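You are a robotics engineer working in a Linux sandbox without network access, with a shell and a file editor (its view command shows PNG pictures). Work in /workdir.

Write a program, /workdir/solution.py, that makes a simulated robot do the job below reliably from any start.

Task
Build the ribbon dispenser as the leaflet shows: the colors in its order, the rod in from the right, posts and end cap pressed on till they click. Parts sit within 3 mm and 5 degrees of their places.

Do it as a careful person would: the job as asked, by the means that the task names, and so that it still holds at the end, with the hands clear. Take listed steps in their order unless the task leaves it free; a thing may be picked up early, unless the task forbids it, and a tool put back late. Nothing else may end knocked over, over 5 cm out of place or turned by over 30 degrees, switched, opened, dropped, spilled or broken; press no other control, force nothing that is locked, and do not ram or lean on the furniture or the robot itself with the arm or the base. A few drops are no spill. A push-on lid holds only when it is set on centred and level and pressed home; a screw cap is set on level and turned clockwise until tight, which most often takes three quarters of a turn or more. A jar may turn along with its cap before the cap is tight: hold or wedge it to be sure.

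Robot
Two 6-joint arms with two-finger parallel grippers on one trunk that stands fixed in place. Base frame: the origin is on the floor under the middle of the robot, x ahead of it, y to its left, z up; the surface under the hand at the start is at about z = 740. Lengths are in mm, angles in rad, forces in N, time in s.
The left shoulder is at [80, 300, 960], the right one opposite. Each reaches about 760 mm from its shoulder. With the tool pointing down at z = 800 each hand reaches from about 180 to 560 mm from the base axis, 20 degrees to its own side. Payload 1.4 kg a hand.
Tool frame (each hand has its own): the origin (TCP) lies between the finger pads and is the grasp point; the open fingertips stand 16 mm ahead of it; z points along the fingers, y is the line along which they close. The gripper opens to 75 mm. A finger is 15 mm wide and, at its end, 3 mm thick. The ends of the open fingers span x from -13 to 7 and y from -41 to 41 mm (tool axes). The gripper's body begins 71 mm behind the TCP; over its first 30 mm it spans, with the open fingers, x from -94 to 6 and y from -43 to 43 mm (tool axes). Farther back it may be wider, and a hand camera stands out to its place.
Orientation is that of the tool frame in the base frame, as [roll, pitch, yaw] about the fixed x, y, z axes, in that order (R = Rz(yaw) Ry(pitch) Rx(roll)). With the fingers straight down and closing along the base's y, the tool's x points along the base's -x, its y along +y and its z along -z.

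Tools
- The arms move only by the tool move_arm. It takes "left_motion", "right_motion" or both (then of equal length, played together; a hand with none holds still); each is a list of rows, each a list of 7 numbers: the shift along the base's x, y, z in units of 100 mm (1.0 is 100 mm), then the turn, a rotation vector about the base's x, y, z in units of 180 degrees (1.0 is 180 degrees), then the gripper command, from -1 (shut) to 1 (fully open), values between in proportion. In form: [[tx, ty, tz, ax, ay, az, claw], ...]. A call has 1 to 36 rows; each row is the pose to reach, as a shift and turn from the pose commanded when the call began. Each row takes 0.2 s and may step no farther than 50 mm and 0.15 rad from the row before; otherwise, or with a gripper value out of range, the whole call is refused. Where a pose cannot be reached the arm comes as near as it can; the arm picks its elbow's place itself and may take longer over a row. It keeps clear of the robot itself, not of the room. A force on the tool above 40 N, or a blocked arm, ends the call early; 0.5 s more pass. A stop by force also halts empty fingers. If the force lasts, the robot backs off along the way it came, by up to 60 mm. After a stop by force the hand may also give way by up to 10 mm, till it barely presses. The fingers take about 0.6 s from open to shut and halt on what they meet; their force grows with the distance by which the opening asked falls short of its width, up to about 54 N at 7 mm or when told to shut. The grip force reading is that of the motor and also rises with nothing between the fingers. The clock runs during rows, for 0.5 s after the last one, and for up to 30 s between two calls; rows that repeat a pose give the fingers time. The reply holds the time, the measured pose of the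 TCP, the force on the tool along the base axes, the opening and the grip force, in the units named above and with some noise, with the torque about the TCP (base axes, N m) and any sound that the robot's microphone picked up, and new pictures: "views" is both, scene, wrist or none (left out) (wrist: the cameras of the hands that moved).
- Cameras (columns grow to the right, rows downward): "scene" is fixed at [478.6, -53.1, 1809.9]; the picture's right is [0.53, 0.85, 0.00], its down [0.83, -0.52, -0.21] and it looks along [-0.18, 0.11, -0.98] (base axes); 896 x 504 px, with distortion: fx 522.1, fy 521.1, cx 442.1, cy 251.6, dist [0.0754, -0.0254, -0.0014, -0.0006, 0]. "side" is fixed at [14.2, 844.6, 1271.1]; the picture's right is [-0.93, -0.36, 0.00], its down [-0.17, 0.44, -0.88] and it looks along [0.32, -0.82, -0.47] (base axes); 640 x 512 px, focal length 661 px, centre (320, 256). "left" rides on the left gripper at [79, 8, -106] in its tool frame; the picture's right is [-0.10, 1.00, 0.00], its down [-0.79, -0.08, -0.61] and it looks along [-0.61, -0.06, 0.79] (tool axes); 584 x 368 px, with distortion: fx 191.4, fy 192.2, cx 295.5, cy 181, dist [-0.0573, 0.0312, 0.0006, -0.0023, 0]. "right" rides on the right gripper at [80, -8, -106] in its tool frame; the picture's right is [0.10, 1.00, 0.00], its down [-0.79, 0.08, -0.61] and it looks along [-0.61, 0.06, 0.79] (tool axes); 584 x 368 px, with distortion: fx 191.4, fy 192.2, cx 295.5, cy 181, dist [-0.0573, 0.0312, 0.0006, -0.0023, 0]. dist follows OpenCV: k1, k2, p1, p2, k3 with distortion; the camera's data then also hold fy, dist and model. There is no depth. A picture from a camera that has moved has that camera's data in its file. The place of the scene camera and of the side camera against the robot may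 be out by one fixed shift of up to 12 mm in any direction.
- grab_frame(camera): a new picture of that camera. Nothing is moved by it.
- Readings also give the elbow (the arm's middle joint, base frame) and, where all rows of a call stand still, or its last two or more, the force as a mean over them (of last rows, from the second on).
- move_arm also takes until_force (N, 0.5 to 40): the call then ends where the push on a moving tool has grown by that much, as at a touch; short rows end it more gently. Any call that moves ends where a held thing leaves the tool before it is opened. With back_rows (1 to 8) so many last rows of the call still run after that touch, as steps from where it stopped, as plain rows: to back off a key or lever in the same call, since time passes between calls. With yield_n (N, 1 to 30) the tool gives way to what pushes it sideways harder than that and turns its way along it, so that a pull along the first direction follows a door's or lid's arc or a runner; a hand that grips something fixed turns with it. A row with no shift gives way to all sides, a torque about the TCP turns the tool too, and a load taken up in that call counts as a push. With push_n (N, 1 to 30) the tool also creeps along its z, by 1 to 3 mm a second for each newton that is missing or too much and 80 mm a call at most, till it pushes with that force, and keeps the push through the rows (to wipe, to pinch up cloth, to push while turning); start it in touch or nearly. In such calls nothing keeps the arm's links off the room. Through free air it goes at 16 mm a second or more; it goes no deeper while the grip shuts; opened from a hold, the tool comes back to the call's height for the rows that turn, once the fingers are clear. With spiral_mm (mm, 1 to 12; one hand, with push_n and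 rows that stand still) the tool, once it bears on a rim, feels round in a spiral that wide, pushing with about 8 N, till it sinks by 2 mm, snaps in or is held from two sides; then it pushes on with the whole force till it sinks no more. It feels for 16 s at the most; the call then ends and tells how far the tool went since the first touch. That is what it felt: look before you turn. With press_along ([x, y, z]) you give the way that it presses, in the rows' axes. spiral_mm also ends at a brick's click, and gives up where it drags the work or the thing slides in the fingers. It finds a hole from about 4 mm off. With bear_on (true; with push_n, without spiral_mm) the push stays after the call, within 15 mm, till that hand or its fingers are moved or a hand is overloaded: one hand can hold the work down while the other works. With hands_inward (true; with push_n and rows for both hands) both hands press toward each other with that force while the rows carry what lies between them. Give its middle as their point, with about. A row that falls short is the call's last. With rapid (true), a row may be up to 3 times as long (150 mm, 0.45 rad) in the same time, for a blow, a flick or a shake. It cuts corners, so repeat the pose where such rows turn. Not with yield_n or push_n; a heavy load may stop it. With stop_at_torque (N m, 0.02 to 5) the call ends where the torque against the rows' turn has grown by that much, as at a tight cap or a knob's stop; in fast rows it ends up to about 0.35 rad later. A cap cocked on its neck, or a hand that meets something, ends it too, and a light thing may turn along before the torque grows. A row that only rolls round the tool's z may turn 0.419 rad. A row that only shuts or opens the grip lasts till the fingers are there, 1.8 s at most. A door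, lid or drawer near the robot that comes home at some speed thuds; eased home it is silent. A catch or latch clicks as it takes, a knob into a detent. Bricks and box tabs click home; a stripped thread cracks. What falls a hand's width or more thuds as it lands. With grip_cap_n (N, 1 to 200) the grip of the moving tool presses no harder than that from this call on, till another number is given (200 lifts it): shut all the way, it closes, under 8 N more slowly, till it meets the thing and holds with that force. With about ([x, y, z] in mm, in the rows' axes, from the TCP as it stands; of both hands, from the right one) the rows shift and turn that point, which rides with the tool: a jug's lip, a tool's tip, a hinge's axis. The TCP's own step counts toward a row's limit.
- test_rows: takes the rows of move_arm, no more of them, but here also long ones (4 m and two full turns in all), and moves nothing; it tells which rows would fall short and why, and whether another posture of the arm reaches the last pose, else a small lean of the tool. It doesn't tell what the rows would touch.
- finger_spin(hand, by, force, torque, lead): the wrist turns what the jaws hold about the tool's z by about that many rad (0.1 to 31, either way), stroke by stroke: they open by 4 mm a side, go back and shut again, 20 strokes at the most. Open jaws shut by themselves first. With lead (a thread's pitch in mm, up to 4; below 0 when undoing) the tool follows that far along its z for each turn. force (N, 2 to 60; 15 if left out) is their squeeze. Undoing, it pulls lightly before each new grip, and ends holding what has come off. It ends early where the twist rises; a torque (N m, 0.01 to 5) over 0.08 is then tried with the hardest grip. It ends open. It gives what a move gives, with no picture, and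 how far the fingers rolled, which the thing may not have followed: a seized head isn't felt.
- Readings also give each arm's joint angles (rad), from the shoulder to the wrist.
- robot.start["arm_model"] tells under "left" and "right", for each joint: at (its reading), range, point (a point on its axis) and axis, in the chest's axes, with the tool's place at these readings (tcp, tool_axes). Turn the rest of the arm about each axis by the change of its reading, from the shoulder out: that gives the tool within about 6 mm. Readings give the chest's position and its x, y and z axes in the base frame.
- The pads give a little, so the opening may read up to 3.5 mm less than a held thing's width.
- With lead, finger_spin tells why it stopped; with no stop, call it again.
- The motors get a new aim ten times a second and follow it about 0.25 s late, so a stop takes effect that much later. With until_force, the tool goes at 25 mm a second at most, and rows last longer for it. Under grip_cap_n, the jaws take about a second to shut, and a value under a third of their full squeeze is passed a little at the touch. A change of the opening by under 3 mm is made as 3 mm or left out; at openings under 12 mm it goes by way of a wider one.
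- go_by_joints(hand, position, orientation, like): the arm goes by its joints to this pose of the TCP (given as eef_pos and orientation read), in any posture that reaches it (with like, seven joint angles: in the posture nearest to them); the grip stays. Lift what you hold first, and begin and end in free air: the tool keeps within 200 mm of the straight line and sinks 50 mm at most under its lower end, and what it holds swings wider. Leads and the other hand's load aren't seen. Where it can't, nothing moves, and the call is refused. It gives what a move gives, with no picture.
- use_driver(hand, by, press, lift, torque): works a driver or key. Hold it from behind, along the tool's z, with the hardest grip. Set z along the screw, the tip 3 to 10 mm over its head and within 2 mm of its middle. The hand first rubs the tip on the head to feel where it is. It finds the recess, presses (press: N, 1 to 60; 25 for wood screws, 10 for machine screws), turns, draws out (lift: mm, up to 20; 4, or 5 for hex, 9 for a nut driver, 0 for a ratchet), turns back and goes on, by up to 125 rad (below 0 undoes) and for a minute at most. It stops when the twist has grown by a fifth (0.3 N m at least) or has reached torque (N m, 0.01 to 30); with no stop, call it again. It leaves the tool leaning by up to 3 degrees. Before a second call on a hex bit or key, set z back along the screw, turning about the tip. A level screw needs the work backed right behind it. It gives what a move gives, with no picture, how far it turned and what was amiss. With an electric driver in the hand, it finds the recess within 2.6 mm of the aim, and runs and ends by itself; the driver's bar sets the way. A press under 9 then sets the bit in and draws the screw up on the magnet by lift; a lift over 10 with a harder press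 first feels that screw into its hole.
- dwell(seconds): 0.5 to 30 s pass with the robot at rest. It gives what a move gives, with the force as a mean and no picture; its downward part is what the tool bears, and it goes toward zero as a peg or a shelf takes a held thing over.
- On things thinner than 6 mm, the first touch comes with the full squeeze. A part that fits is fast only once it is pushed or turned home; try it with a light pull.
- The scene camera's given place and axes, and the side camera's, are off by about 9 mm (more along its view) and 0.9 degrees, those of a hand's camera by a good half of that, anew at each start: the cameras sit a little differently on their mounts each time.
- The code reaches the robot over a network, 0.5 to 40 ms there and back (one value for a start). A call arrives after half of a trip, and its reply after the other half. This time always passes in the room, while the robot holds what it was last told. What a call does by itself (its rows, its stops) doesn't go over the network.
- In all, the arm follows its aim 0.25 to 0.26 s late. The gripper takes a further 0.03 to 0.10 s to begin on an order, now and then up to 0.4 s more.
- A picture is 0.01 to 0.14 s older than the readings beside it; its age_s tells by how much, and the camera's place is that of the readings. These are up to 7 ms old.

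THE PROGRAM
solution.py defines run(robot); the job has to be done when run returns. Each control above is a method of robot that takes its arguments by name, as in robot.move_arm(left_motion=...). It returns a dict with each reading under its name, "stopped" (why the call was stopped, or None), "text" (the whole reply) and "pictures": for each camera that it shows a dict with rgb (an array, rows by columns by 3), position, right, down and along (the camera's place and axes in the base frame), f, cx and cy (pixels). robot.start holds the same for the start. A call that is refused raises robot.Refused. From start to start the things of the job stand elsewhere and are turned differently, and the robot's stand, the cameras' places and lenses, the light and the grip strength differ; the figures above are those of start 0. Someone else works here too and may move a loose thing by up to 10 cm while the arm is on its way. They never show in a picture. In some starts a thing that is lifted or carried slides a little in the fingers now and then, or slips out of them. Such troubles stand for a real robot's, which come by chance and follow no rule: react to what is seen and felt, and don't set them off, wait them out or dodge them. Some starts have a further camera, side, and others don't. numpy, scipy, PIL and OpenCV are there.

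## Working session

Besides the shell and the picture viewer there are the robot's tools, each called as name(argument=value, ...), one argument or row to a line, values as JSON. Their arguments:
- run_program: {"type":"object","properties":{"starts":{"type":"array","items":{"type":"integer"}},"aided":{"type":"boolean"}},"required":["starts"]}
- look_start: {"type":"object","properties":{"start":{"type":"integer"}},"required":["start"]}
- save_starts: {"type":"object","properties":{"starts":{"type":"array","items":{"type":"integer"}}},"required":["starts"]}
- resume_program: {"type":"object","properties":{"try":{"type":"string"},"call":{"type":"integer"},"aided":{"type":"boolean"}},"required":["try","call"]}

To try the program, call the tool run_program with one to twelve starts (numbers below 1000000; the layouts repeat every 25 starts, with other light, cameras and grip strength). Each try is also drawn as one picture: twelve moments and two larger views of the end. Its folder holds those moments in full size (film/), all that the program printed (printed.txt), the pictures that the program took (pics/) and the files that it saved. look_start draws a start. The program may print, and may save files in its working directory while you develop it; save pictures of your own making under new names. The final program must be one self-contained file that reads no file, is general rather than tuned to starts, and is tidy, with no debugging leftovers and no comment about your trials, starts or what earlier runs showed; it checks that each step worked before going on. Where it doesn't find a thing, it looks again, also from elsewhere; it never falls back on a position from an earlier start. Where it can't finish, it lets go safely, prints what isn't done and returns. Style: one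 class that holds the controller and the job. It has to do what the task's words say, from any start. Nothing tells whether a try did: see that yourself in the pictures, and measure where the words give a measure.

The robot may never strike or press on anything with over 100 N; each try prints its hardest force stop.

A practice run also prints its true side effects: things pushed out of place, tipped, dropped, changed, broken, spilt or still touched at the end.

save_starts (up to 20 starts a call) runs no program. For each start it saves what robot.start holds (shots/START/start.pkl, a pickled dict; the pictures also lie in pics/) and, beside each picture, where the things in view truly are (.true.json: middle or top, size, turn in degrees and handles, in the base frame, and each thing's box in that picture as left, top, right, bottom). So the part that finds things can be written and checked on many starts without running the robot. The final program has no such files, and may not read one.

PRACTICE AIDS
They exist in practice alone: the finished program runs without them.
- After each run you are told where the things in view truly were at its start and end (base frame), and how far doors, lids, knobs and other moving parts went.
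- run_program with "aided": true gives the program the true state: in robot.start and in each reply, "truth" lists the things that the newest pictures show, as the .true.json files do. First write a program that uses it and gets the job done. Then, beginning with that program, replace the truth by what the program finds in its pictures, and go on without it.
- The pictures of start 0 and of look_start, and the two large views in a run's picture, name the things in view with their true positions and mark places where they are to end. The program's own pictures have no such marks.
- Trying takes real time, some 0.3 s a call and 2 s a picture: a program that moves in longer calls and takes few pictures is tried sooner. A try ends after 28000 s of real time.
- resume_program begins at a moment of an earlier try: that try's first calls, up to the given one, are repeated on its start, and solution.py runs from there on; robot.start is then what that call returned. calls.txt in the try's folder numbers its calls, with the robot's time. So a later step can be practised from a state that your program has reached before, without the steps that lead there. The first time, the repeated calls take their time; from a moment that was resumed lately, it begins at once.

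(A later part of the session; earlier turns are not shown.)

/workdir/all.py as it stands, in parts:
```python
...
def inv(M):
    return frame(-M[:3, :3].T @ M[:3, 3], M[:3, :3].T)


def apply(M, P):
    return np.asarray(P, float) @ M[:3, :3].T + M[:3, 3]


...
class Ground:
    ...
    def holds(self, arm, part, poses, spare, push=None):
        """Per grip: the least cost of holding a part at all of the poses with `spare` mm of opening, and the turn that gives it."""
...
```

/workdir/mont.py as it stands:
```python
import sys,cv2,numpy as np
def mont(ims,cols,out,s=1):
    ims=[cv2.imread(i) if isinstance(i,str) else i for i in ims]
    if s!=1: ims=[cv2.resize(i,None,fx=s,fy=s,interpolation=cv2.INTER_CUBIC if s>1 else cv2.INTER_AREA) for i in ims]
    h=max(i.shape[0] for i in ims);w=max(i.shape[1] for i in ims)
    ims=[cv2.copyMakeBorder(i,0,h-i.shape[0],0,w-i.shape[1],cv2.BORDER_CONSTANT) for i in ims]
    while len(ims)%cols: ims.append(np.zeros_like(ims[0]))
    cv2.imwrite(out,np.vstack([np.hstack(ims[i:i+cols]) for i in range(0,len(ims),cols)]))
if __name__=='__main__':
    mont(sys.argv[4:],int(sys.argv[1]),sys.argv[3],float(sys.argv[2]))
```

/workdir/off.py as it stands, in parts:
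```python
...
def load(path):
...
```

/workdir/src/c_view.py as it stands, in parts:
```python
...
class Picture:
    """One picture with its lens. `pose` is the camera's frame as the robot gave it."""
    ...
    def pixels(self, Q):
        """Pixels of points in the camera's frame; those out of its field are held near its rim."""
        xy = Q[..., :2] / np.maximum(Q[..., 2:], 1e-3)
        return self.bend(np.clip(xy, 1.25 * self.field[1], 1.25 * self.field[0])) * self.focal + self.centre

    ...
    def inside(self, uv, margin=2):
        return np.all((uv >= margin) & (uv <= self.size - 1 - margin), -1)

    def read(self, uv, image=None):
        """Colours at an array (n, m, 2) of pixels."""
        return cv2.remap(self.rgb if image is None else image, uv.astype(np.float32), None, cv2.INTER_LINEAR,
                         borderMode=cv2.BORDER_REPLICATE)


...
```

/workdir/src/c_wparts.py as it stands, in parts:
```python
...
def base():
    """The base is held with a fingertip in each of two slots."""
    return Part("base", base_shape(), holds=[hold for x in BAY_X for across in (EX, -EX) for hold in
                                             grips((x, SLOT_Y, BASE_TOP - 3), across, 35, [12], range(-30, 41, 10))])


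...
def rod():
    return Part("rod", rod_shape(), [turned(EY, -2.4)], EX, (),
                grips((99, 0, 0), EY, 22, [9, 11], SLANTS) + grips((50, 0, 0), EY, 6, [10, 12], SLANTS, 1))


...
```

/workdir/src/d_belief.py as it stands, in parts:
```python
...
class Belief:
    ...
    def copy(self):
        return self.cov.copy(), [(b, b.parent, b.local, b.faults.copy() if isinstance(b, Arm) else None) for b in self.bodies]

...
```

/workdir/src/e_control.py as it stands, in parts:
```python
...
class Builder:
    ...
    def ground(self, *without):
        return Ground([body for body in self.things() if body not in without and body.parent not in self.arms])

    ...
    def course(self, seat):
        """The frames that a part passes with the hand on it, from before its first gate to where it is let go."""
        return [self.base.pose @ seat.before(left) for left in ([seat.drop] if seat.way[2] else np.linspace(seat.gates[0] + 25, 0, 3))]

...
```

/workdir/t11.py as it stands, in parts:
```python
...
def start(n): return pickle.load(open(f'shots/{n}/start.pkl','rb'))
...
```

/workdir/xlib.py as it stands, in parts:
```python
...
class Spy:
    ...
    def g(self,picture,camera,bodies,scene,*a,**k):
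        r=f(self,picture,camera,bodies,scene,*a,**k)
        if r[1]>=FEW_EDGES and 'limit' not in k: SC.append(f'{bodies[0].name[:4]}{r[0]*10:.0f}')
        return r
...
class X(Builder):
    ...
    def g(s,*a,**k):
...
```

```bash
cd /workdir && head -30 runs/020_start4/log.txt | cut -c1-200; cat runs/020_start4/calls.txt | cut -c1-200 | tail -4; ls runs/020_start4; cat > t23.py <<'E'
from off import *
x=load('runs/020_start17/state0229.pkl');seat=x.seats[9];g=x.ground(x.rod);c=x.course(seat)
print(x.rod.place,x.base.place,x.rod_board.place,[p.place for p in x.posts])
for a in x.arms:
    t,_=g.holds(a,x.rod,[x.rod.pose],16);print(a.name,'take',t)
    for M in c: print('  fit',g.holds(a,x.rod,[M],9)[0][:26])
E
python3 t23.py
```

```text
   ! 2 the right forearm leant on something, up to 15 N | stops so far: 1 | stopped (right hand): the arm was blocked (forearm on something outside); the commanded pose is now the measured one
2 2s park left
2 2s park right
   ! 3 stops so far: 1
    v1 find rod board True [ 463.9 -183.2  740. ] z [-0.0, 0.0, 1.0] x [0.33, -0.94, 0.0] 1.9s [(331, 9, 464)] []
    v1 find spool board True [424.6 425.1 740. ] z [-0.0, 0.0, 1.0] x [0.06, -1.0, 0.0] 2.1s [(396, 9, 530)] []
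    v1 find base True [500.9 144.5 740. ] z [0.0, -0.0, 1.0] x [-0.2, 0.98, 0.0] 0.9s [(220, 9, 279), (93, 7, 279)] []
    v1 find post True [ 394.3 -185.2  756. ] z [-0.92, 0.38, -0.0] x [0.0, -0.0, -1.0] 0.4s [(7, 8, 13), (6, 8, 11), (5, 7, 15)] []
    v1 find post True [ 387.9 -117.6  756.1] z [0.53, -0.85, 0.0] x [-0.0, -0.0, -1.0] 0.4s [(5, 7, 15), (4, 6, 15), (3, 6, 11)] []
  vantage -> (2.8 <386 -246 848|yaw 45 lean 14 side 0>) 0.0s
   ! 5 stops so far: 1
    v2 find rod board True [ 456.1 -148.8  740. ] z [0.0, 0.0, 1.0] x [0.31, -0.95, 0.0] 1.1s [(303, 8, 530), (174, 8, 274)] [230, 30]
    v2 r [rod ] base4 rod 4 rod 8 bar8 rod7 end 6 
  vantage -> (3.0 <414 73 818|yaw 45 lean 29 side 0>) 0.0s
   ! 7 stops so far: 1
    v3 find base True [501.1 174.2 740. ] z [-0.0, -0.0, 1.0] x [-0.18, 0.98, 0.0] 1.4s [(106, 6, 404), (-29, 5, 381)] [4]
    v3 r [base] base5 base6 spoo1 spoo1 spoo8 divi3 gree5 pink3 
  vantage -> (2.7 <375 447 891|yaw 0 lean 14 side 0>) 0.0s
   ! 9 stops so far: 1
    v4 find spool board True [423.2 457.7 740. ] z [0.0, -0.0, 1.0] x [0.05, -1.0, -0.0] 1.1s [(460, 8, 843), (155, 8, 260)] [205, 30]
    v4 l [spoo] base8 spoo8 spoo8 rod 9 divi6 divi8 divi10 divi9 divi8 gree7 pink8 purp6 yell7 
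  vantage -> (2.7 <434 261 850|yaw -59 lean 14 side 0>) 0.0s
10 26s park right
   ! 11 right hand out of reach, approached as far as the arm can: row 1 (row 1: the arm is stretched; short by 29.0 mm and 0.087 rad) | stops so far: 1
^^^^^
  File "solution.py", line 1470, in view
    self.travel(arm, M, 75)
    ~~~~~~~~~~~^^^^^^^^^^^^
  File "solution.py", line 1315, in travel
    self.park(self.other(arm))
8 21.5 s grab_frame
9 26.0 s move_arm
10 26.1 s grab_frame
11 28.4 s move_arm
calls.txt
film
film.png
log.txt
pics
printed.txt
solution.py
v001.jpg
v002.jpg
v003.jpg
v004.jpg
[ 623.83 -228.14  763.45] [452.63   3.19 740.07] [ 557.93 -255.07  739.92] [array([ 530.45, -283.39,  755.48]), array([ 537.11, -188.06,  779.87])]
left take [inf inf inf inf inf inf inf inf inf inf inf inf inf inf inf inf inf inf inf inf inf inf inf inf inf inf inf inf inf inf inf inf inf inf inf inf inf inf inf inf inf inf
 inf inf inf inf inf inf inf inf inf inf]
  fit [inf inf inf inf inf inf inf inf inf inf inf inf inf inf inf inf inf inf inf inf inf inf inf inf inf inf]
  fit [ inf  inf  inf 3.27  inf  inf  inf  inf  inf  inf  inf  inf  inf  inf  inf  inf 3.16  inf  inf  inf  inf  inf  inf  inf  inf  inf]
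  fit [inf inf inf inf inf inf inf inf inf inf inf inf inf inf inf inf inf inf inf inf inf inf inf inf inf inf]
right take [ inf 4.03 2.67 2.61  inf  inf  inf  inf  inf  inf  inf  inf  inf  inf 3.79 2.24 2.13  inf  inf  inf  inf  inf  inf  inf  inf  inf  inf  inf  inf  inf  inf  inf  inf
  inf  inf  inf  inf  inf  inf  inf  inf  inf  inf  inf  inf  inf  inf  inf  inf  inf  inf  inf]
  fit [ inf 2.5  1.57 0.95 0.55 0.32 0.25 0.33 0.57 0.96 1.53 2.39  inf  inf 2.52 1.57 0.96 0.55 0.32 0.25 0.34 0.57 0.97 1.54 2.41  inf]
  fit [ inf  inf  inf 1.52 0.8  0.44 0.3  0.33 0.53 0.9  1.43 3.11  inf  inf  inf  inf 1.54 0.8  0.45 0.3  0.33 0.53 0.9  1.43 3.11  inf]
  fit [ inf  inf  inf  inf  inf  inf 1.76 1.63 1.74 2.05 2.53 3.62  inf  inf  inf  inf  inf  inf  inf 1.76 1.62 1.74 2.05 2.53 3.17  inf]
```

```bash
cd /workdir && grep -n "HALT\| fit \|set_down\|   !" runs/020_start1/log.txt | cut -c1-170 | head -50; rm -f tmp/a.png; python3 mont.py 2 0.8 tmp/a.png runs/020_start4/pics/000_scene.png runs/020_start4/pics/003_scene.png runs/020_start4/pics/000_side.png; ls runs/020_start4/pics runs/020_start4/film | tr '\n' ' '
```

```text
53:37 63s fit divider
68:52 88s fit divider
82:66 108s fit divider
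88:   ! 71 stopped in row 5 (left hand): the held thing left the tool; the commanded pose is now the measured one
89:HALT stopped in row 5 (left hand): the held thing left the tool; the commanded pose is now the measured one
90:73 118s fit divider
105:88 138s fit divider
120:104 162s fit divider
129:HALT the divider is not where it was
130:HALT the divider is not where it was
131:108 171s fit divider
144:HALT the divider is not where it was
145:114 182s fit divider
205:HALT the divider does not find its way in
206:185 276s fit divider
256:HALT the divider does not find its way in
257:247 352s set_down left <564 131 793|yaw -30 lean 32 side 1> <571 128 771|yaw 59 lean -180 side 0>
261:253 362s fit divider
270:HALT the divider is not where it was
271:258 369s fit divider
280:HALT the divider is not where it was
runs/020_start4/film: 00_0s.png 01_0s.png 02_6s.png 03_6s.png 04_6s.png 05_6s.png 06_17s.png 07_17s.png 08_26s.png 09_26s.png 10_28s.png 11_28s.png  runs/020_start4/pics: 000_left.json 000_left.png 000_right.json 000_right.png 000_scene.json 000_scene.png 000_side.json 000_side.png 005_scene.json 005_scene.png 008_right.json 008_right.png 010_right.json 010_right.png 013_left.json 013_left.png [ WARN:0@0.022] global loadsave.cpp:275 findDecoder imread_('runs/020_start4/pics/003_scene.png'): can't open/read file: check file path/integrity
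Traceback (most recent call last):
  File "/workdir/mont.py", line 10, in <module>
    mont(sys.argv[4:],int(sys.argv[1]),sys.argv[3],float(sys.argv[2]))
    ~~~~^^^^^^^^^^^^^^^^^^^^^^^^^^^^^^^^^^^^^^^^^^^^^^^^^^^^^^^^^^^^^^
  File "/workdir/mont.py", line 4, in mont
    if s!=1: ims=[cv2.resize(i,None,fx=s,fy=s,interpolation=cv2.INTER_CUBIC if s>1 else cv2.INTER_AREA) for i in ims]
                  ~~~~~~~~~~^^^^^^^^^^^^^^^^^^^^^^^^^^^^^^^^^^^^^^^^^^^^^^^^^^^^^^^^^^^^^^^^^^^^^^^^^^^
cv2.error: OpenCV(4.12.0) /io/opencv/modules/imgproc/src/resize.cpp:4208: error: (-215:Assertion failed) !ssize.empty() in function 'resize'
```

View /workdir/runs/020_start4/film.png

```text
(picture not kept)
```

```bash
cd /workdir && rm -f tmp/a.png; python3 mont.py 2 0.85 tmp/a.png runs/020_start4/pics/000_scene.png runs/020_start4/pics/005_scene.png runs/020_start4/pics/000_side.png runs/020_start4/pics/000_right.png; python3 -c "
import pickle,numpy as np
np.set_printoptions(precision=2,suppress=True,linewidth=170)
for s in range(25):
    d=pickle.load(open(f'shots/{s}/start.pkl','rb'))
    print(s,d['left_eef_pos'],d['right_eef_pos'],np.array(d['pictures']['scene']['position']).round(),np.array(d['pictures']['side']['position']).round() if 'side' in d['pictures'] else '')
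"
```

```text
0 [297.9, 307.5, 986.6] [273.2, -9.9, 966.2] [ 479.  -53. 1810.] [  14.  845. 1271.]
1 [234.1, 498.0, 1006.8] [283.8, -426.1, 961.0] [ 284.  -11. 1858.] [ 280.  913. 1240.]
2 [350.0, 184.0, 966.5] [284.9, -429.2, 962.8] [ 596.   53. 2142.] [-998. 2083. 2027.]
3 [282.0, 274.9, 965.0] [300.7, -392.4, 964.7] [   2. -111. 1770.] [ 531.  842. 1229.]
4 [157.4, 537.2, 1021.5] [315.9, -347.4, 963.3] [ 156.  228. 1812.] [-689.  641. 1256.]
5 [350.7, 297.5, 966.8] [295.4, -408.3, 962.6] [  98.  -75. 1773.] [ 166.  883. 1068.]
6 [292.2, 267.2, 966.2] [269.0, 21.4, 987.3] [ 727.  329. 2055.] [ 176.  910. 1104.]
7 [292.2, 300.1, 1026.7] [310.9, -364.2, 963.7] [ 190.   34. 1796.] [  -3.  829. 1190.]
8 [290.3, 268.5, 998.6] [271.1, -20.5, 966.8] [ 645.  261. 1758.] [  25.  879. 1200.]
9 [330.1, 214.3, 987.0] [267.6, -55.8, 966.9] [ 788.   -1. 2102.] [ 181.  852. 1163.]
10 [276.2, 317.7, 965.8] [303.9, -383.9, 962.0] [ 178.  -99. 1763.] [ 820.  787. 1184.]
11 [248.0, 479.3, 965.5] [309.0, -118.5, 966.0] [ 266. -114. 1840.] [-198. -584. 1248.]
12 [304.0, 309.1, 966.5] [271.5, -16.9, 987.4] [ 662.    2. 1774.] [-408.  479. 1191.]
13 [233.5, 493.3, 1014.4] [285.8, -426.6, 1005.1] [ 413.  -74. 1869.] [ -98.  800. 1212.]
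14 [282.4, 373.3, 1025.1] [268.6, 55.5, 967.0] [ 238.  460. 2139.] [  10. 1006. 1146.]
15 [158.1, 538.9, 1030.7] [315.8, -347.0, 963.7] [ 223.   78. 1827.] [-182. 1205. 1226.]
16 [310.5, 244.0, 1031.8] [267.1, -58.3, 987.9] [ 136. -257. 1783.] [  14.  781. 1191.]
17 [228.3, 496.6, 963.2] [288.6, -423.6, 964.3] [ 489. -125. 1861.] [ 102. 1249. 1139.]
18 [216.8, 512.1, 991.1] [296.2, -406.6, 963.6] [ 154.  -30. 1813.] [ 283.  920. 1186.]
19 [212.4, 513.5, 1000.9] [295.9, -402.7, 963.7] [ 250.  158. 1867.] [-249.  609. 1238.]
20 [157.8, 537.8, 965.1] [271.5, 31.3, 967.0] [ 664.  438. 1757.] [ 193. 1043. 1160.]
21 [281.6, 182.1, 1018.2] [310.4, -119.5, 967.0] [ 601.  -53. 1754.] [-163.  654. 1284.]
22 [241.6, 485.3, 1008.5] [279.5, -436.4, 962.9] [  52.    4. 1780.] [  72.  874. 1059.]
23 [271.1, 326.0, 1002.3] [312.9, -361.9, 962.2] [  97.  -82. 1798.] [  32.  923. 1090.]
24 [335.5, 207.5, 966.8] [293.3, -410.9, 962.4] [ 219.  454. 2082.] [  47.  766. 1240.]
```

View /workdir/tmp/a.png

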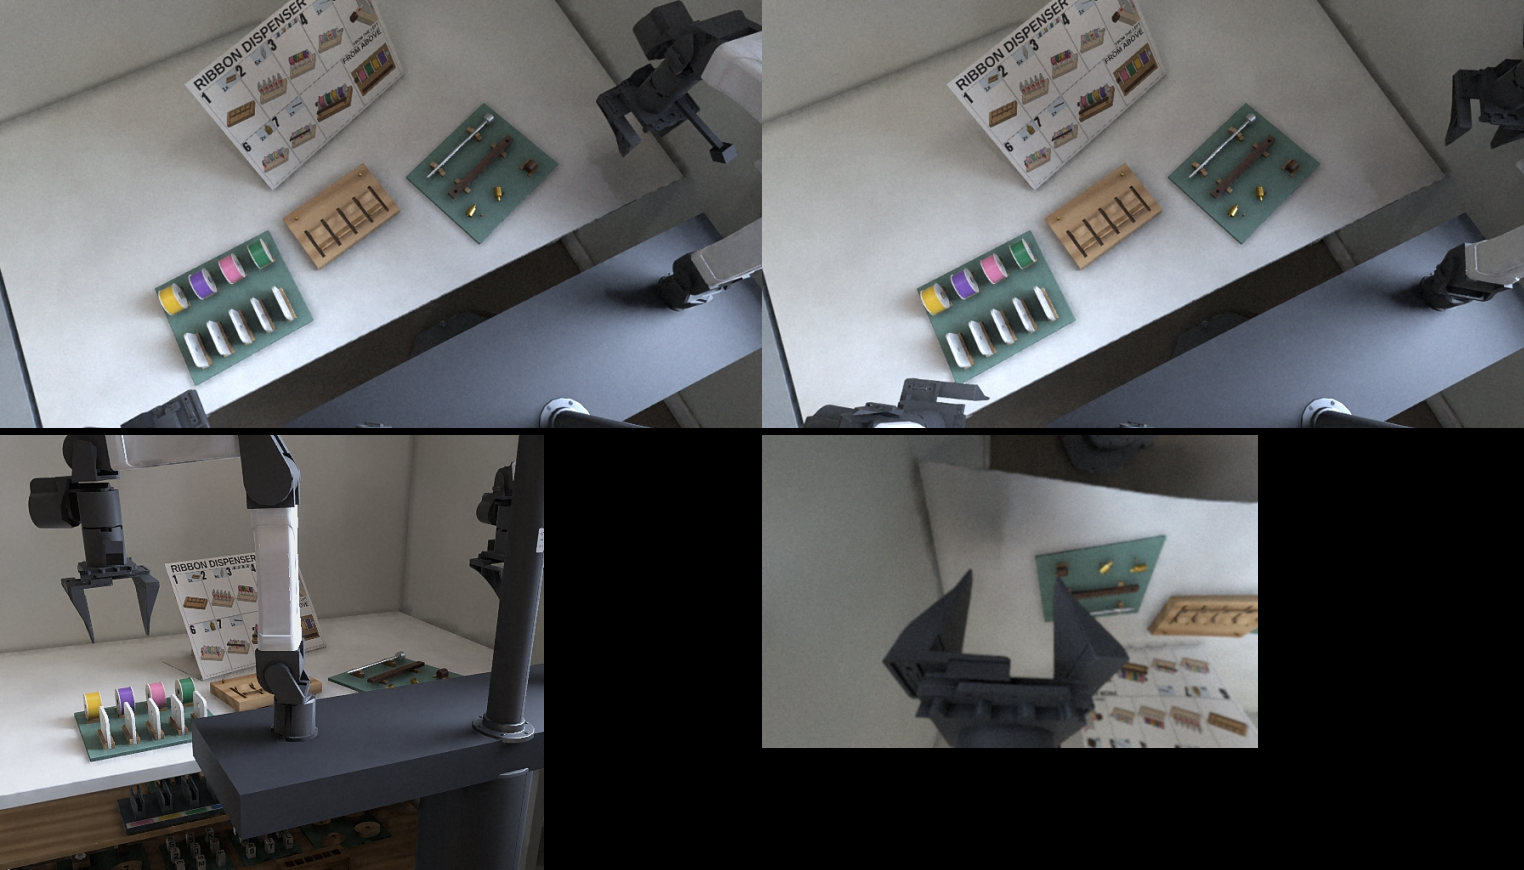

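```bash
cd /workdir && cat > t24.py <<'E'
from off import *
ims=[]
for s in range(25):
    d=pickle.load(open(f'shots/{s}/start.pkl','rb'));p=Picture(d['pictures']['scene'])
    k=5.
    X,Y=np.meshgrid(np.arange(1150,100,-k),np.arange(1000,-1000,-k),indexing='ij')
    P=np.stack([X,Y,X*0+740],-1);uv=p.pixels(apply(inv(p.pose),P))
    im=p.read(uv)*p.inside(uv)[...,None];im=np.clip(im*1.25,0,255).astype(np.uint8)[...,::-1].copy()
    for y in (-800,-600,-400,0,600,800):
        u=int((1000-y)/k);im[::6,u]=(0,0,255) if y else (255,0,0)
    for x in (200,1000):
        im[int((1150-x)/k),::6]=(0,0,255)
    cv2.putText(im,str(s),(3,16),0,.6,(0,255,255),2);ims.append(im)
ims+=[ims[0]*0]*3
cv2.imwrite('tmp/a.png',np.vstack([np.hstack(ims[i:i+4]) for i in range(0,28,4)]))
E
rm -f tmp/a.png; python3 t24.py
```

```text
(no output)
```

View /workdir/tmp/a.png

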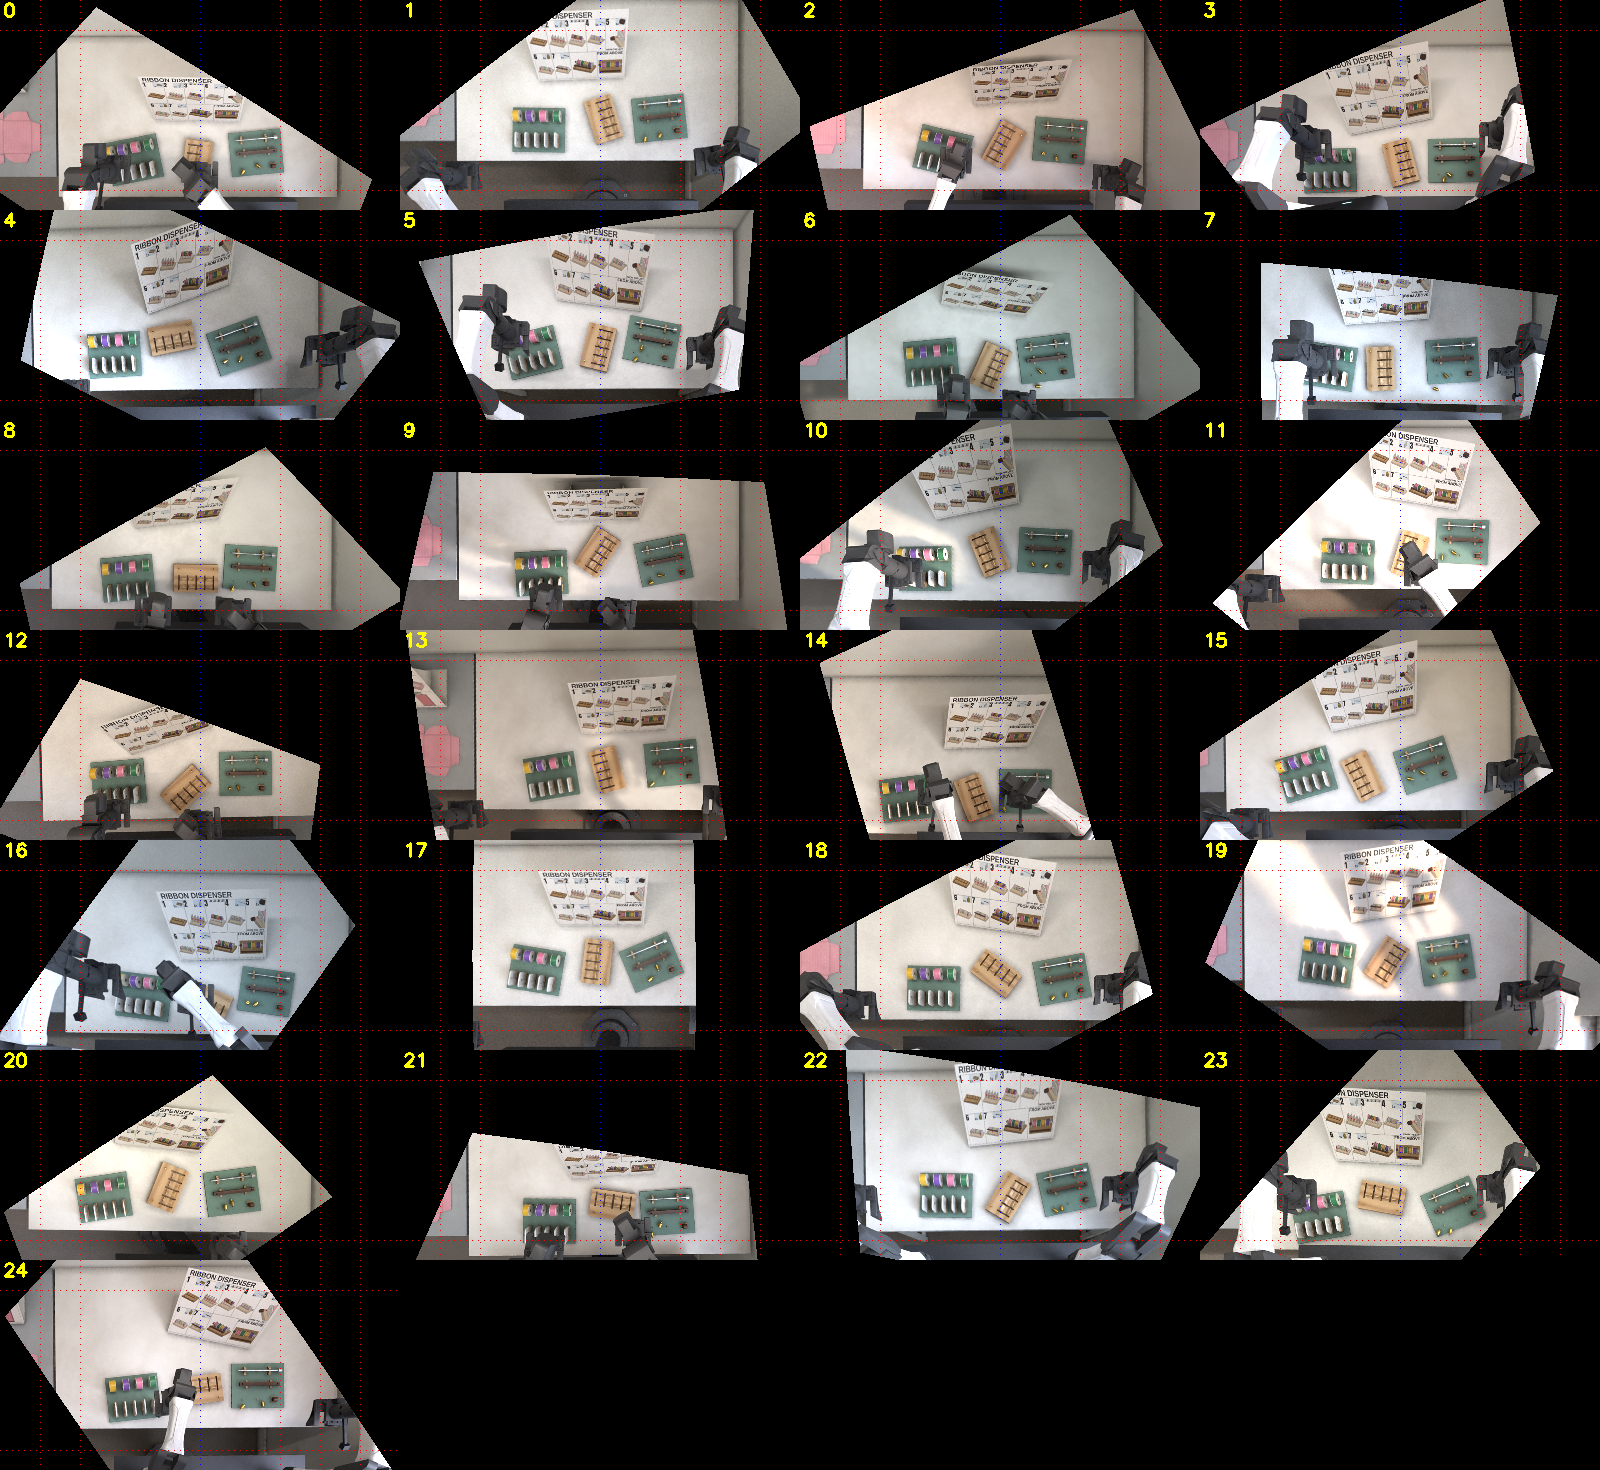

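```bash
cd /workdir; sed -n '82,160p' runs/020_start1/log.txt | cut -c1-175 | grep -v 'stops so far: 0$'; sed -n '253,282p' runs/020_start1/log.txt | cut -c1-175
```

```text
66 108s fit divider
66 108s prepare divider divider
  plan -> (left <0 -3 20|yaw 90 lean 20 side 0> 6 <473 13 805|yaw 3 lean 20 side 0> None) 0.0s
66 108s take left divider <0 -3 20|yaw 90 lean 20 side 0> 6 16
    v16 l [divi] base7 spoo8 rod 7 rod4 divi8 divi8 divi9 divi8 divi8 gree7 pink7 purp8 yell7 
    shut 5.3 54.4
   ! 71 stopped in row 5 (left hand): the held thing left the tool; the commanded pose is now the measured one
HALT stopped in row 5 (left hand): the held thing left the tool; the commanded pose is now the measured one
73 118s fit divider
73 118s prepare divider divider
  plan -> (left <0 -3 20|yaw 90 lean 20 side 0> 6 <473 13 805|yaw 3 lean 20 side 0> None) 0.0s
73 118s take left divider <0 -3 20|yaw 90 lean 20 side 0> 6 16
    v17 l [divi] base7 spoo8 rod 8 rod6 divi8 divi8 divi9 divi8 gree7 pink7 purp8 yell7 
    shut 5.3 54.0
    v18 l [base,divi] base9 spoo9 rod 8 bar9 rod4 divi8 divi8 divi8 gree7 pink7 purp6 
80 129s insert left divider <473 13 805|yaw 3 lean 20 side 0>
      off 37.1 [ 0.8 -1.1  0. ] F [ 0.4 -0.2  0.8]
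    v19 l [base,divi] base9 spoo8 rod 9 bar9 rod4 divi8 divi8 divi9 divi9 gree7 pink7 purp8 
      off 15.3 [-0.6 -1.   0. ] F [-0.3 -0.1 -0.1]
      off 11.6 [-0.8 -0.2  0. ] F [ 1.2  0.3 -0.3]
      off 4.6 [-0.2  0.4  0. ] F [ 0.2 -0.5  0.1]
    v20 l [base,divi] base9 spoo9 rod 8 bar9 rod4 divi8 divi9 divi8 gree7 pink7 purp6 
    misfit divider [ 0.1 -0.1 -0. ] [ 0.1  0.  -0.3] doubt [0.2 0.3 0.3 0.5 0.3 0.3]
88 138s fit divider
88 138s prepare divider divider
  plan -> (left <0 -3 20|yaw 90 lean 20 side 0> 6 <475 -28 805|yaw 3 lean 19 side 0> None) 0.0s
88 138s take left divider <0 -3 20|yaw 90 lean 20 side 0> 6 16
    v21 l [divi] base8 spoo8 rod 9 divi8 divi6 gree7 pink8 purp8 yell8 
    shut 5.3 54.1
    v22 l [base,divi] base9 spoo8 rod 8 bar9 rod4 divi8 divi8 divi8 divi8 gree7 pink7 
95 152s insert left divider <475 -28 805|yaw 3 lean 19 side 0>
      off 37.9 [ 1.9 -0.8  0. ] F [ 0.5 -0.5  0. ]
    v23 l [base,divi] base9 spoo7 rod 8 bar8 rod4 divi8 divi8 divi8 divi9 divi8 gree7 pink7 
      off 15.1 [ 1.  -1.1  0. ] F [ 0.8 -0.7 -0.4]
      off 13.5 [-0.7 -2.2  0. ] F [-1.2 -0.2 -0.4]
      off 8.7 [0.8 0.4 0. ] F [0.1 0.6 0.6]
    v24 l [base,divi] base9 spoo9 rod 8 bar9 rod4 divi8 divi9 divi8 divi9 gree7 pink6 
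    misfit divider [ 0.2 -0.   0. ] [ 0.   0.1 -0.4] doubt [0.2 0.3 0.3 0.5 0.3 0.3]
104 162s fit divider
104 162s prepare divider divider
  vantage -> (3.2 <431 211 894|yaw 75 lean 0 side 0>) 0.1s
  vantage -> (4.0 <373 197 863|yaw 59 lean 42 side 0>) 0.0s
    v25 l [] base7 spoo7 divi7 gree6 pink5 purp8 yell8 
    v25 find divider True [445.6 322.2 763.1] z [0.04, 1.0, -0.07] x [0.0, -0.07, -1.0] 1.1s [(33, 8, 66), (32, 7, 69), (28, 7, 68)] []
  plan -> (left <-11 0 12|yaw 0 lean 59 side 0> 70 <407 -18 809|yaw 0 lean 59 side 0> <419 -18 796|yaw 0 lean -180 side 0>) 0.1s
106 167s take left divider <-11 0 12|yaw 0 lean 59 side 0> 70
    v26 l [divi] spoo7 divi3 divi6 gree7 pink7 purp7 yell6 MISSED divider
HALT the divider is not where it was
HALT the divider is not where it was
108 171s fit divider
108 171s prepare divider divider
  vantage -> (1.9 <456 300 802|yaw 90 lean 0 side 0>) 0.0s
  vantage -> (3.8 <379 223 798|yaw 59 lean 42 side 0>) 0.0s
    v27 find divider False [445.5 322.1 763.1] z [0.04, 1.0, -0.07] x [0.0, -0.07, -1.0] 0.9s [(-28, 4, 98)] [4]
    v27 l [divi] spoo8 divi4 divi5 gree8 pink7 purp6 MISSED divider
  vantage -> (2.9 <360 222 864|yaw 45 lean 14 side 0>) 0.0s
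  vantage -> (4.1 <371 210 863|yaw 59 lean 42 side 0>) 0.0s
    v28 l [] base7 spoo8 divi8 divi8 gree6 pink8 purp7 yell8 
    v28 find divider True [437.5 294.6 788.3] z [0.03, -0.05, 1.0] x [-0.04, 1.0, 0.05] 0.8s [(35, 8, 60), (33, 8, 58), (29, 7, 59)] []
  plan -> (left <0 4 19|yaw -90 lean 29 side 0> 6 <477 -70 804|yaw 3 lean 29 side 0> None) 0.0s
112 178s take left divider <0 4 19|yaw -90 lean 29 side 0> 6 16
    v29 l [divi] base7 spoo8 rod 7 rod3 divi0 divi9 divi1 divi5 divi8 divi8 gree7 pink8 purp7 yell7 MISSED divider
HALT the divider is not where it was
114 182s fit divider
114 182s prepare divider divider
  vantage -> (1.7 <423 283 847|yaw 0 lean 29 side 0>) 0.1s
  vantage -> (3.6 <396 238 813|yaw 59 lean 42 side 0>) 0.0s
    v30 find divider True [439.7 304.5 791.1] z [-0.0, -0.1, 0.99] x [0.03, 0.99, 0.1] 0.8s [(84, 9, 115), (-61, 1, 85)] [4]
    v30 l [divi] base7 spoo8 rod 4 rod5 divi6 divi8 divi1 divi4 divi9 divi8 gree6 pink8 purp7 yell7 
  plan -> (left <0 4 19|yaw -90 lean 29 side 0> 6 <477 -70 804|yaw 3 lean 29 side 0> None) 0.0s
116 184s take left divider <0 4 19|yaw -90 lean 29 side 0> 6 16
    v31 l [divi] base8 spoo8 rod 6 rod5 divi3 divi8 divi7 divi5 divi9 divi9 gree7 pink8 purp7 yell8 
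    shut 5.0 54.2
    v32 l [base,divi] base9 spoo8 rod 8 bar9 rod5 divi9 divi8 divi7 divi7 divi8 divi8 gree7 pink6 
123 196s insert left divider <477 -70 804|yaw 3 lean 29 side 0>
      off 30.0 [-1.2  1.5  0. ] F [ 0.4 -0.7 -0.3]
    v33 l [base,divi] base8 rod 9 bar8 rod5 divi8 divi8 divi7 divi7 divi8 divi8 gree8 
      off 21.6 [0.2 3.1 0. ] F [ 0.1 -0.9  3.7]
      off 20.7 [0.5 2.1 0. ] F [-1.1  1.1  2. ]
      off 12.1 [-0.1  0.4  0. ] F [ 1.2 -1.8  1.6]
      off 12.3 [-0.5  0.4  0. ] F [ 1.9 -3.2  1. ]
      off 10.4 [-1.   1.1  0. ] F [-2.7 -0.9  7.7]
HALT the divider does not find its way in
247 352s set_down left <564 131 793|yaw -30 lean 32 side 1> <571 128 771|yaw 59 lean -180 side 0>
    v44 l [divi] base7 spoo9 rod 5 bar4 rod6 divi4 divi9 divi4 divi4 divi4 divi4 divi9 divi9 gree7 pink7 end 7 
    v45 find divider False [565.  132.8 771. ] z [0.0, 0.0, 1.0] x [0.5, 0.87, 0.0] 0.3s [(-8, 2, 12)] [4]
    v45 l [divi] base7 spoo10 rod 7 bar6 rod6 divi8 divi8 divi2 divi4 divi8 divi7 gree8 pink8 end 8 MISSED divider
253 362s fit divider
253 362s prepare divider divider
  vantage -> (3.4 <543 148 826|yaw -59 lean 42 side 0>) 0.1s
  vantage -> (4.5 <522 101 844|yaw 45 lean 42 side 0>) 0.0s
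    v46 find divider False [571.5 131.4 771.2] z [0.0, -0.04, 1.0] x [0.52, 0.85, 0.03] 0.2s [(6, 6, 30)] [12, 30]
    v46 l [divi] base6 spoo10 rod 7 rod4 divi0 divi6 divi6 divi5 gree6 pink7 
  plan -> (left <0 4 19|yaw -90 lean 29 side 0> 6 <477 -70 804|yaw 3 lean 29 side 0> None) 0.0s
256 366s take left divider <0 4 19|yaw -90 lean 29 side 0> 6 16
    v47 l [divi] base8 spoo10 rod 7 bar6 rod6 divi9 divi10 divi0 divi1 divi9 divi9 gree8 pink8 end 8 MISSED divider
HALT the divider is not where it was
258 369s fit divider
258 369s prepare divider divider
  vantage -> (3.6 <554 153 826|yaw -75 lean 42 side 0>) 0.1s
  vantage -> (4.5 <528 100 845|yaw 45 lean 42 side 0>) 0.0s
    v48 find divider False [572.7 130.5 771.1] z [0.0, -0.04, 1.0] x [0.52, 0.85, 0.03] 0.2s [(14, 8, 21)] [22, 30]
    v48 l [divi] base5 spoo10 rod 7 bar6 rod4 divi3 divi3 divi8 divi4 divi3 gree6 
  plan -> (left <0 4 19|yaw -90 lean 29 side 0> 6 <477 -70 804|yaw 3 lean 29 side 0> None) 0.0s
261 374s take left divider <0 4 19|yaw -90 lean 29 side 0> 6 16
    v49 l [divi] base8 spoo9 rod 7 bar7 rod7 divi8 divi9 divi2 divi1 divi9 divi8 gree8 pink8 end 8 MISSED divider
HALT the divider is not where it was
   ~~~~~~~~~~~~^^^^^^^^^^^^^^^^
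  File "solution.py", line 2052, in attempt
```

```bash
cd /workdir && rm -f tmp/a.png; R=runs/020_start1; python3 mont.py 3 0.55 tmp/a.png $R/v025.jpg $R/v026.jpg $R/v028.jpg $R/v030.jpg $R/v031.jpg $R/v033.jpg $R/v044.jpg $R/v046.jpg $R/v047.jpg
```

```text
(no output)
```

View /workdir/tmp/a.png

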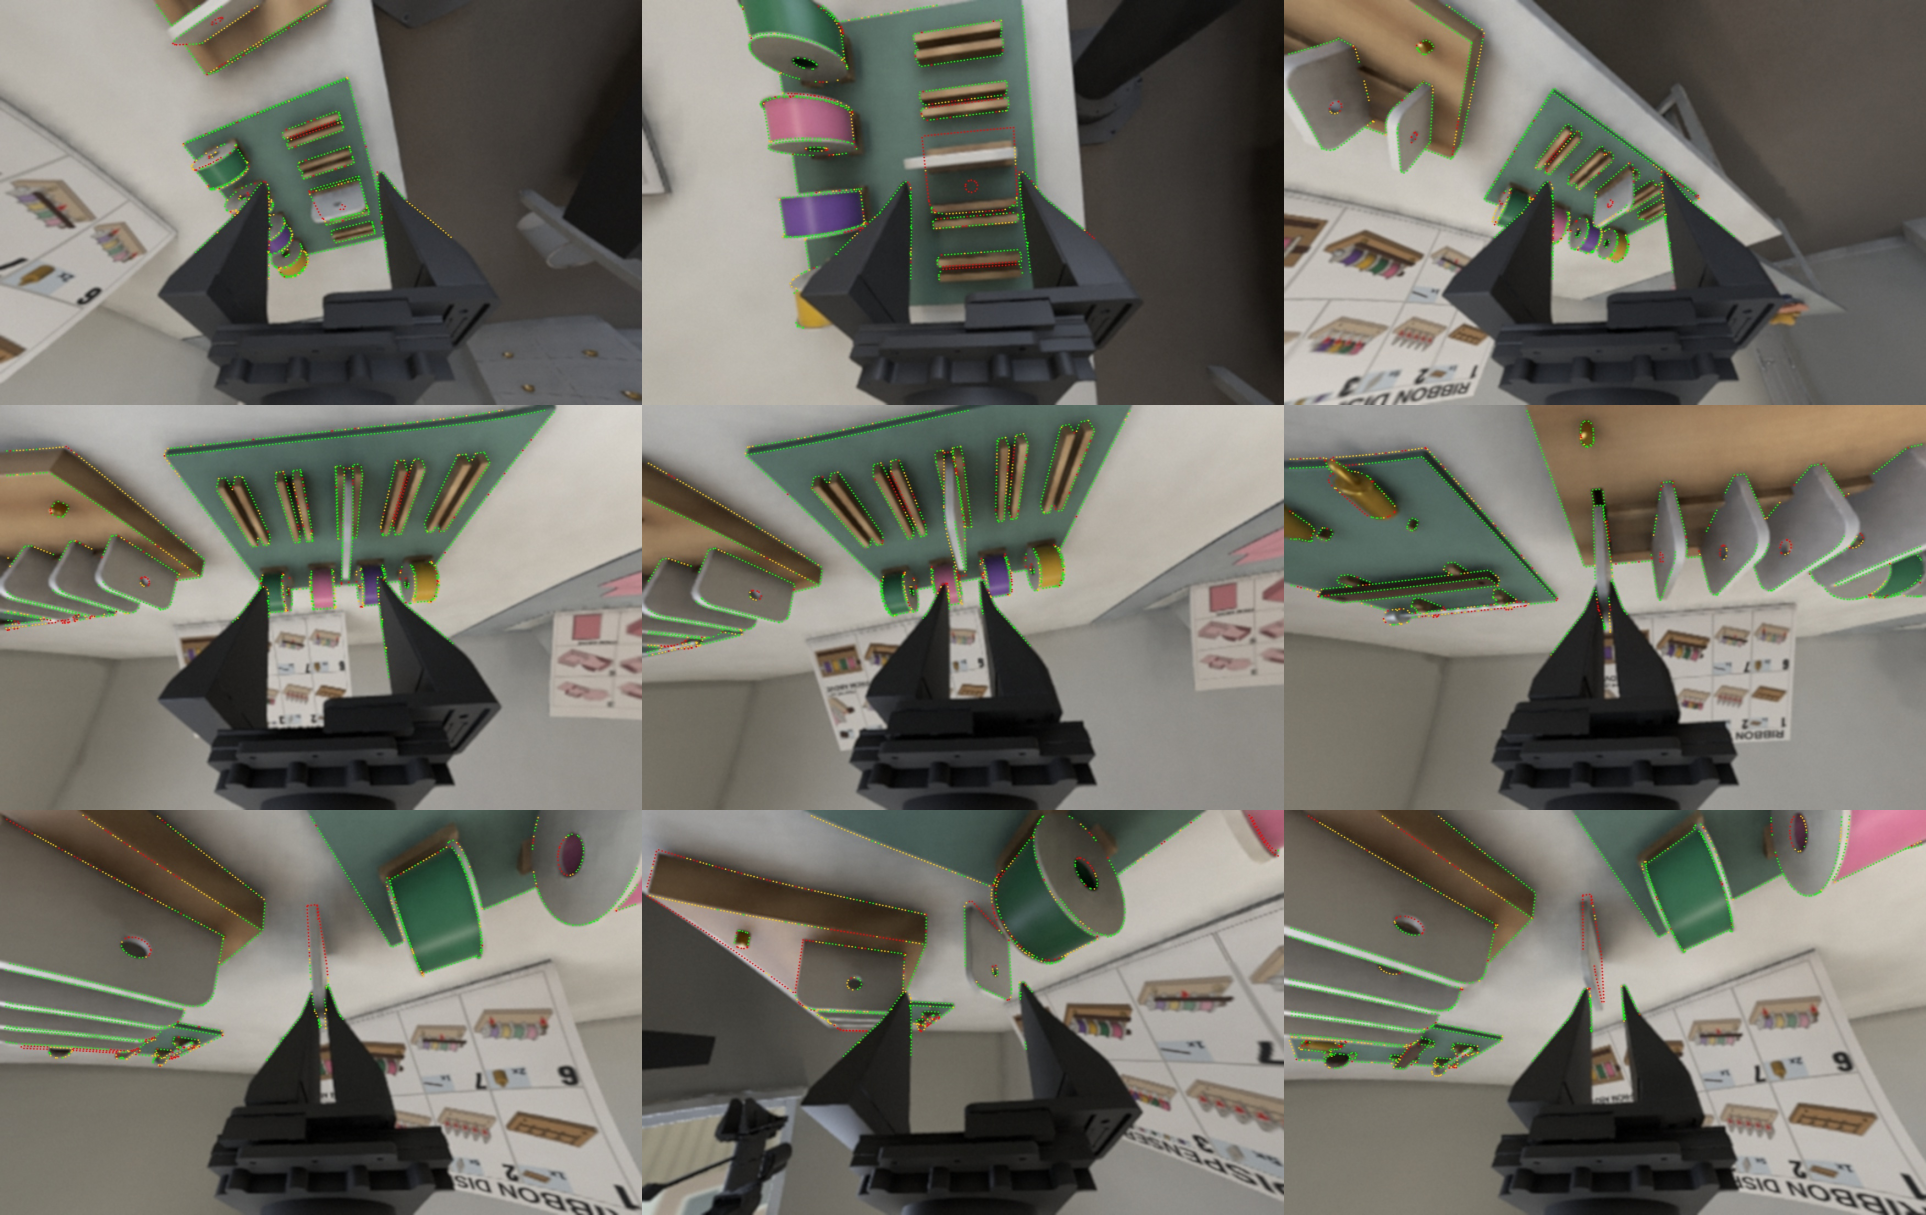

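```bash
cd /workdir && sed -n '161,215p' runs/020_start1/log.txt | cut -c1-150 | grep -v 'stops so far: 0$' | sed 's/ spoo[0-9]* rod.*rod[0-9]//' ; rm -f tmp/a.png; R=runs/020_start1; python3 mont.py 3 0.55 tmp/a.png $R/v034.jpg $R/v035.jpg $R/v037.jpg
```

```text
      off 19.8 [0.4 2.4 0. ] F [-1.8  0.2  7.4]
    v34 l [base,divi] base9 rod 8 bar9 rod4 divi8 divi8 divi7 divi7 divi8 divi8 gree7 
      off 21.0 [0.3 1.8 0. ] F [-1.7  2.   2.4]
      off 21.0 [0.5 1.6 0. ] F [-1.9  2.4  2.7]
      off 19.4 [0.5 1.5 0. ] F [-1.  -0.1  9. ]
      off 21.0 [-0.2  0.4  0. ] F [-0.5  1.4  0.6]
      off 19.3 [0.4 0.2 0. ] F [-1.6  1.  10.7]
  vantage -> (inf None) 0.2s
    v35 l [base,divi] base8 rod 8 bar9 rod5 divi9 divi9 divi7 divi7 divi8 divi8 gree8 
    v36 l [base,divi] base9 rod 9 bar9 rod5 divi9 divi9 divi7 divi7 divi8 divi8 gree8 
      off 21.0 [ 2.2 -2.7  0. ] F [-0.8  0.   3. ]
      off 20.0 [ 2.  -2.9  0. ] F [-0.7  1.5  2.6]
      off 19.4 [3.7 0.4 0. ] F [-1.7  0.9  8.9]
      off 20.4 [2.9 0.4 0. ] F [-0.6  1.1  2.2]
      off 20.5 [3.8 1.1 0. ] F [-0.6 -0.7  2.6]
      off 18.8 [3.4 2.1 0. ] F [-2.   0.3 10.9]
      off 20.5 [2.9 2.1 0. ] F [-1.1  2.6  2.9]
      off 20.7 [3.1 2.2 0. ] F [-0.8 -0.4  3.4]
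      off 18.6 [2.5 2.5 0. ] F [-1.3  0.9 11.7]
      off 20.0 [2.9 2.8 0. ] F [-2.1  1.   4.3]
      off 20.1 [3.2 2.8 0. ] F [-2.3  0.5  5. ]
      off 18.3 [2.3 3.1 0. ] F [-2.1  0.3 10.6]
      off 20.0 [3.1 3.3 0. ] F [-1.6  1.4  3.9]
      off 20.1 [3.5 3.2 0. ] F [-0.8  0.1  5.7]
      off 18.2 [3.3 3.3 0. ] F [-0.2  1.3 12.7]
    v37 l [base,divi] base9 rod 9 bar9 rod5 divi9 divi9 divi7 divi7 divi8 divi8 gree8 
      off 20.7 [4.2 3.9 0. ] F [-3.5  1.   6.1]
      off 20.5 [4. 4. 0.] F [-1.2 -0.8  7.1]
      off 18.4 [4.1 3.9 0. ] F [-2.4 -0.5 13.7]
      off 20.2 [4.3 4.3 0. ] F [-1.4  0.8  3. ]
      off 20.0 [4.4 4.2 0. ] F [-0.5 -0.6  8.2]
      off 17.9 [4.3 4.5 0. ] F [-0.9  0.2 12.9]
      off 19.4 [4.6 4.5 0. ] F [-0.2 -0.1  5.2]
      off 20.0 [4.4 4.2 0. ] F [ 2.  -0.8  4.4]
      off 17.7 [5.3 3.7 0. ] F [-1.6  1.  13.3]
      off 19.3 [4.7 4.4 0. ] F [-1.6  1.4  5. ]
      off 19.4 [4.8 4.7 0. ] F [-0.9 -1.3  7.2]
      off 17.1 [4.6 4.5 0. ] F [-3.2 -0.1 11.8]
      off 18.8 [4.7 4.4 0. ] F [-0.9  0.3  4.2]
      off 19.1 [5.2 4.2 0. ] F [-0.6  0.8  6. ]
      off 17.2 [5.2 3.7 0. ] F [-1.3  0.4 13.9]
      off 18.9 [4.2 4.7 0. ] F [0.1 0.  5.3]
      off 18.9 [3.8 4.7 0. ] F [-1.4 -0.1  5.8]
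      off 17.2 [3.6 4.7 0. ] F [-1.   0.1 13.2]
HALT the divider does not find its way in
185 276s fit divider
    v38 l [base,divi] base9 divi8 divi9 divi6 divi7 divi8 divi9 gree7 pink9 
188 279s insert left divider <474 -71 805|yaw 3 lean 30 side 0>
      off 22.2 [ -2.2 -10.7   0. ] F [-1.2  1.   2.6]
    v39 l [base,divi] base9 rod 8 bar9 rod5 divi8 divi8 divi7 divi7 divi8 divi8 gree7 pink8 
      off 17.1 [-0.5 -9.1  0. ] F [-0.5 -0.8  9.2]
      off 16.6 [-0.7 -8.4  0. ] F [-2.2  1.2  8.5]
      off 13.3 [-0.4 -3.   0. ] F [-3.2  0.3  8.5]
    v40 l [base,divi] base8 rod 9 bar9 rod5 divi8 divi9 divi6 divi7 divi8 divi8 gree7 
      off 13.2 [ 0.  -4.7  0. ] F [-2.7  0.6  4.6]
```

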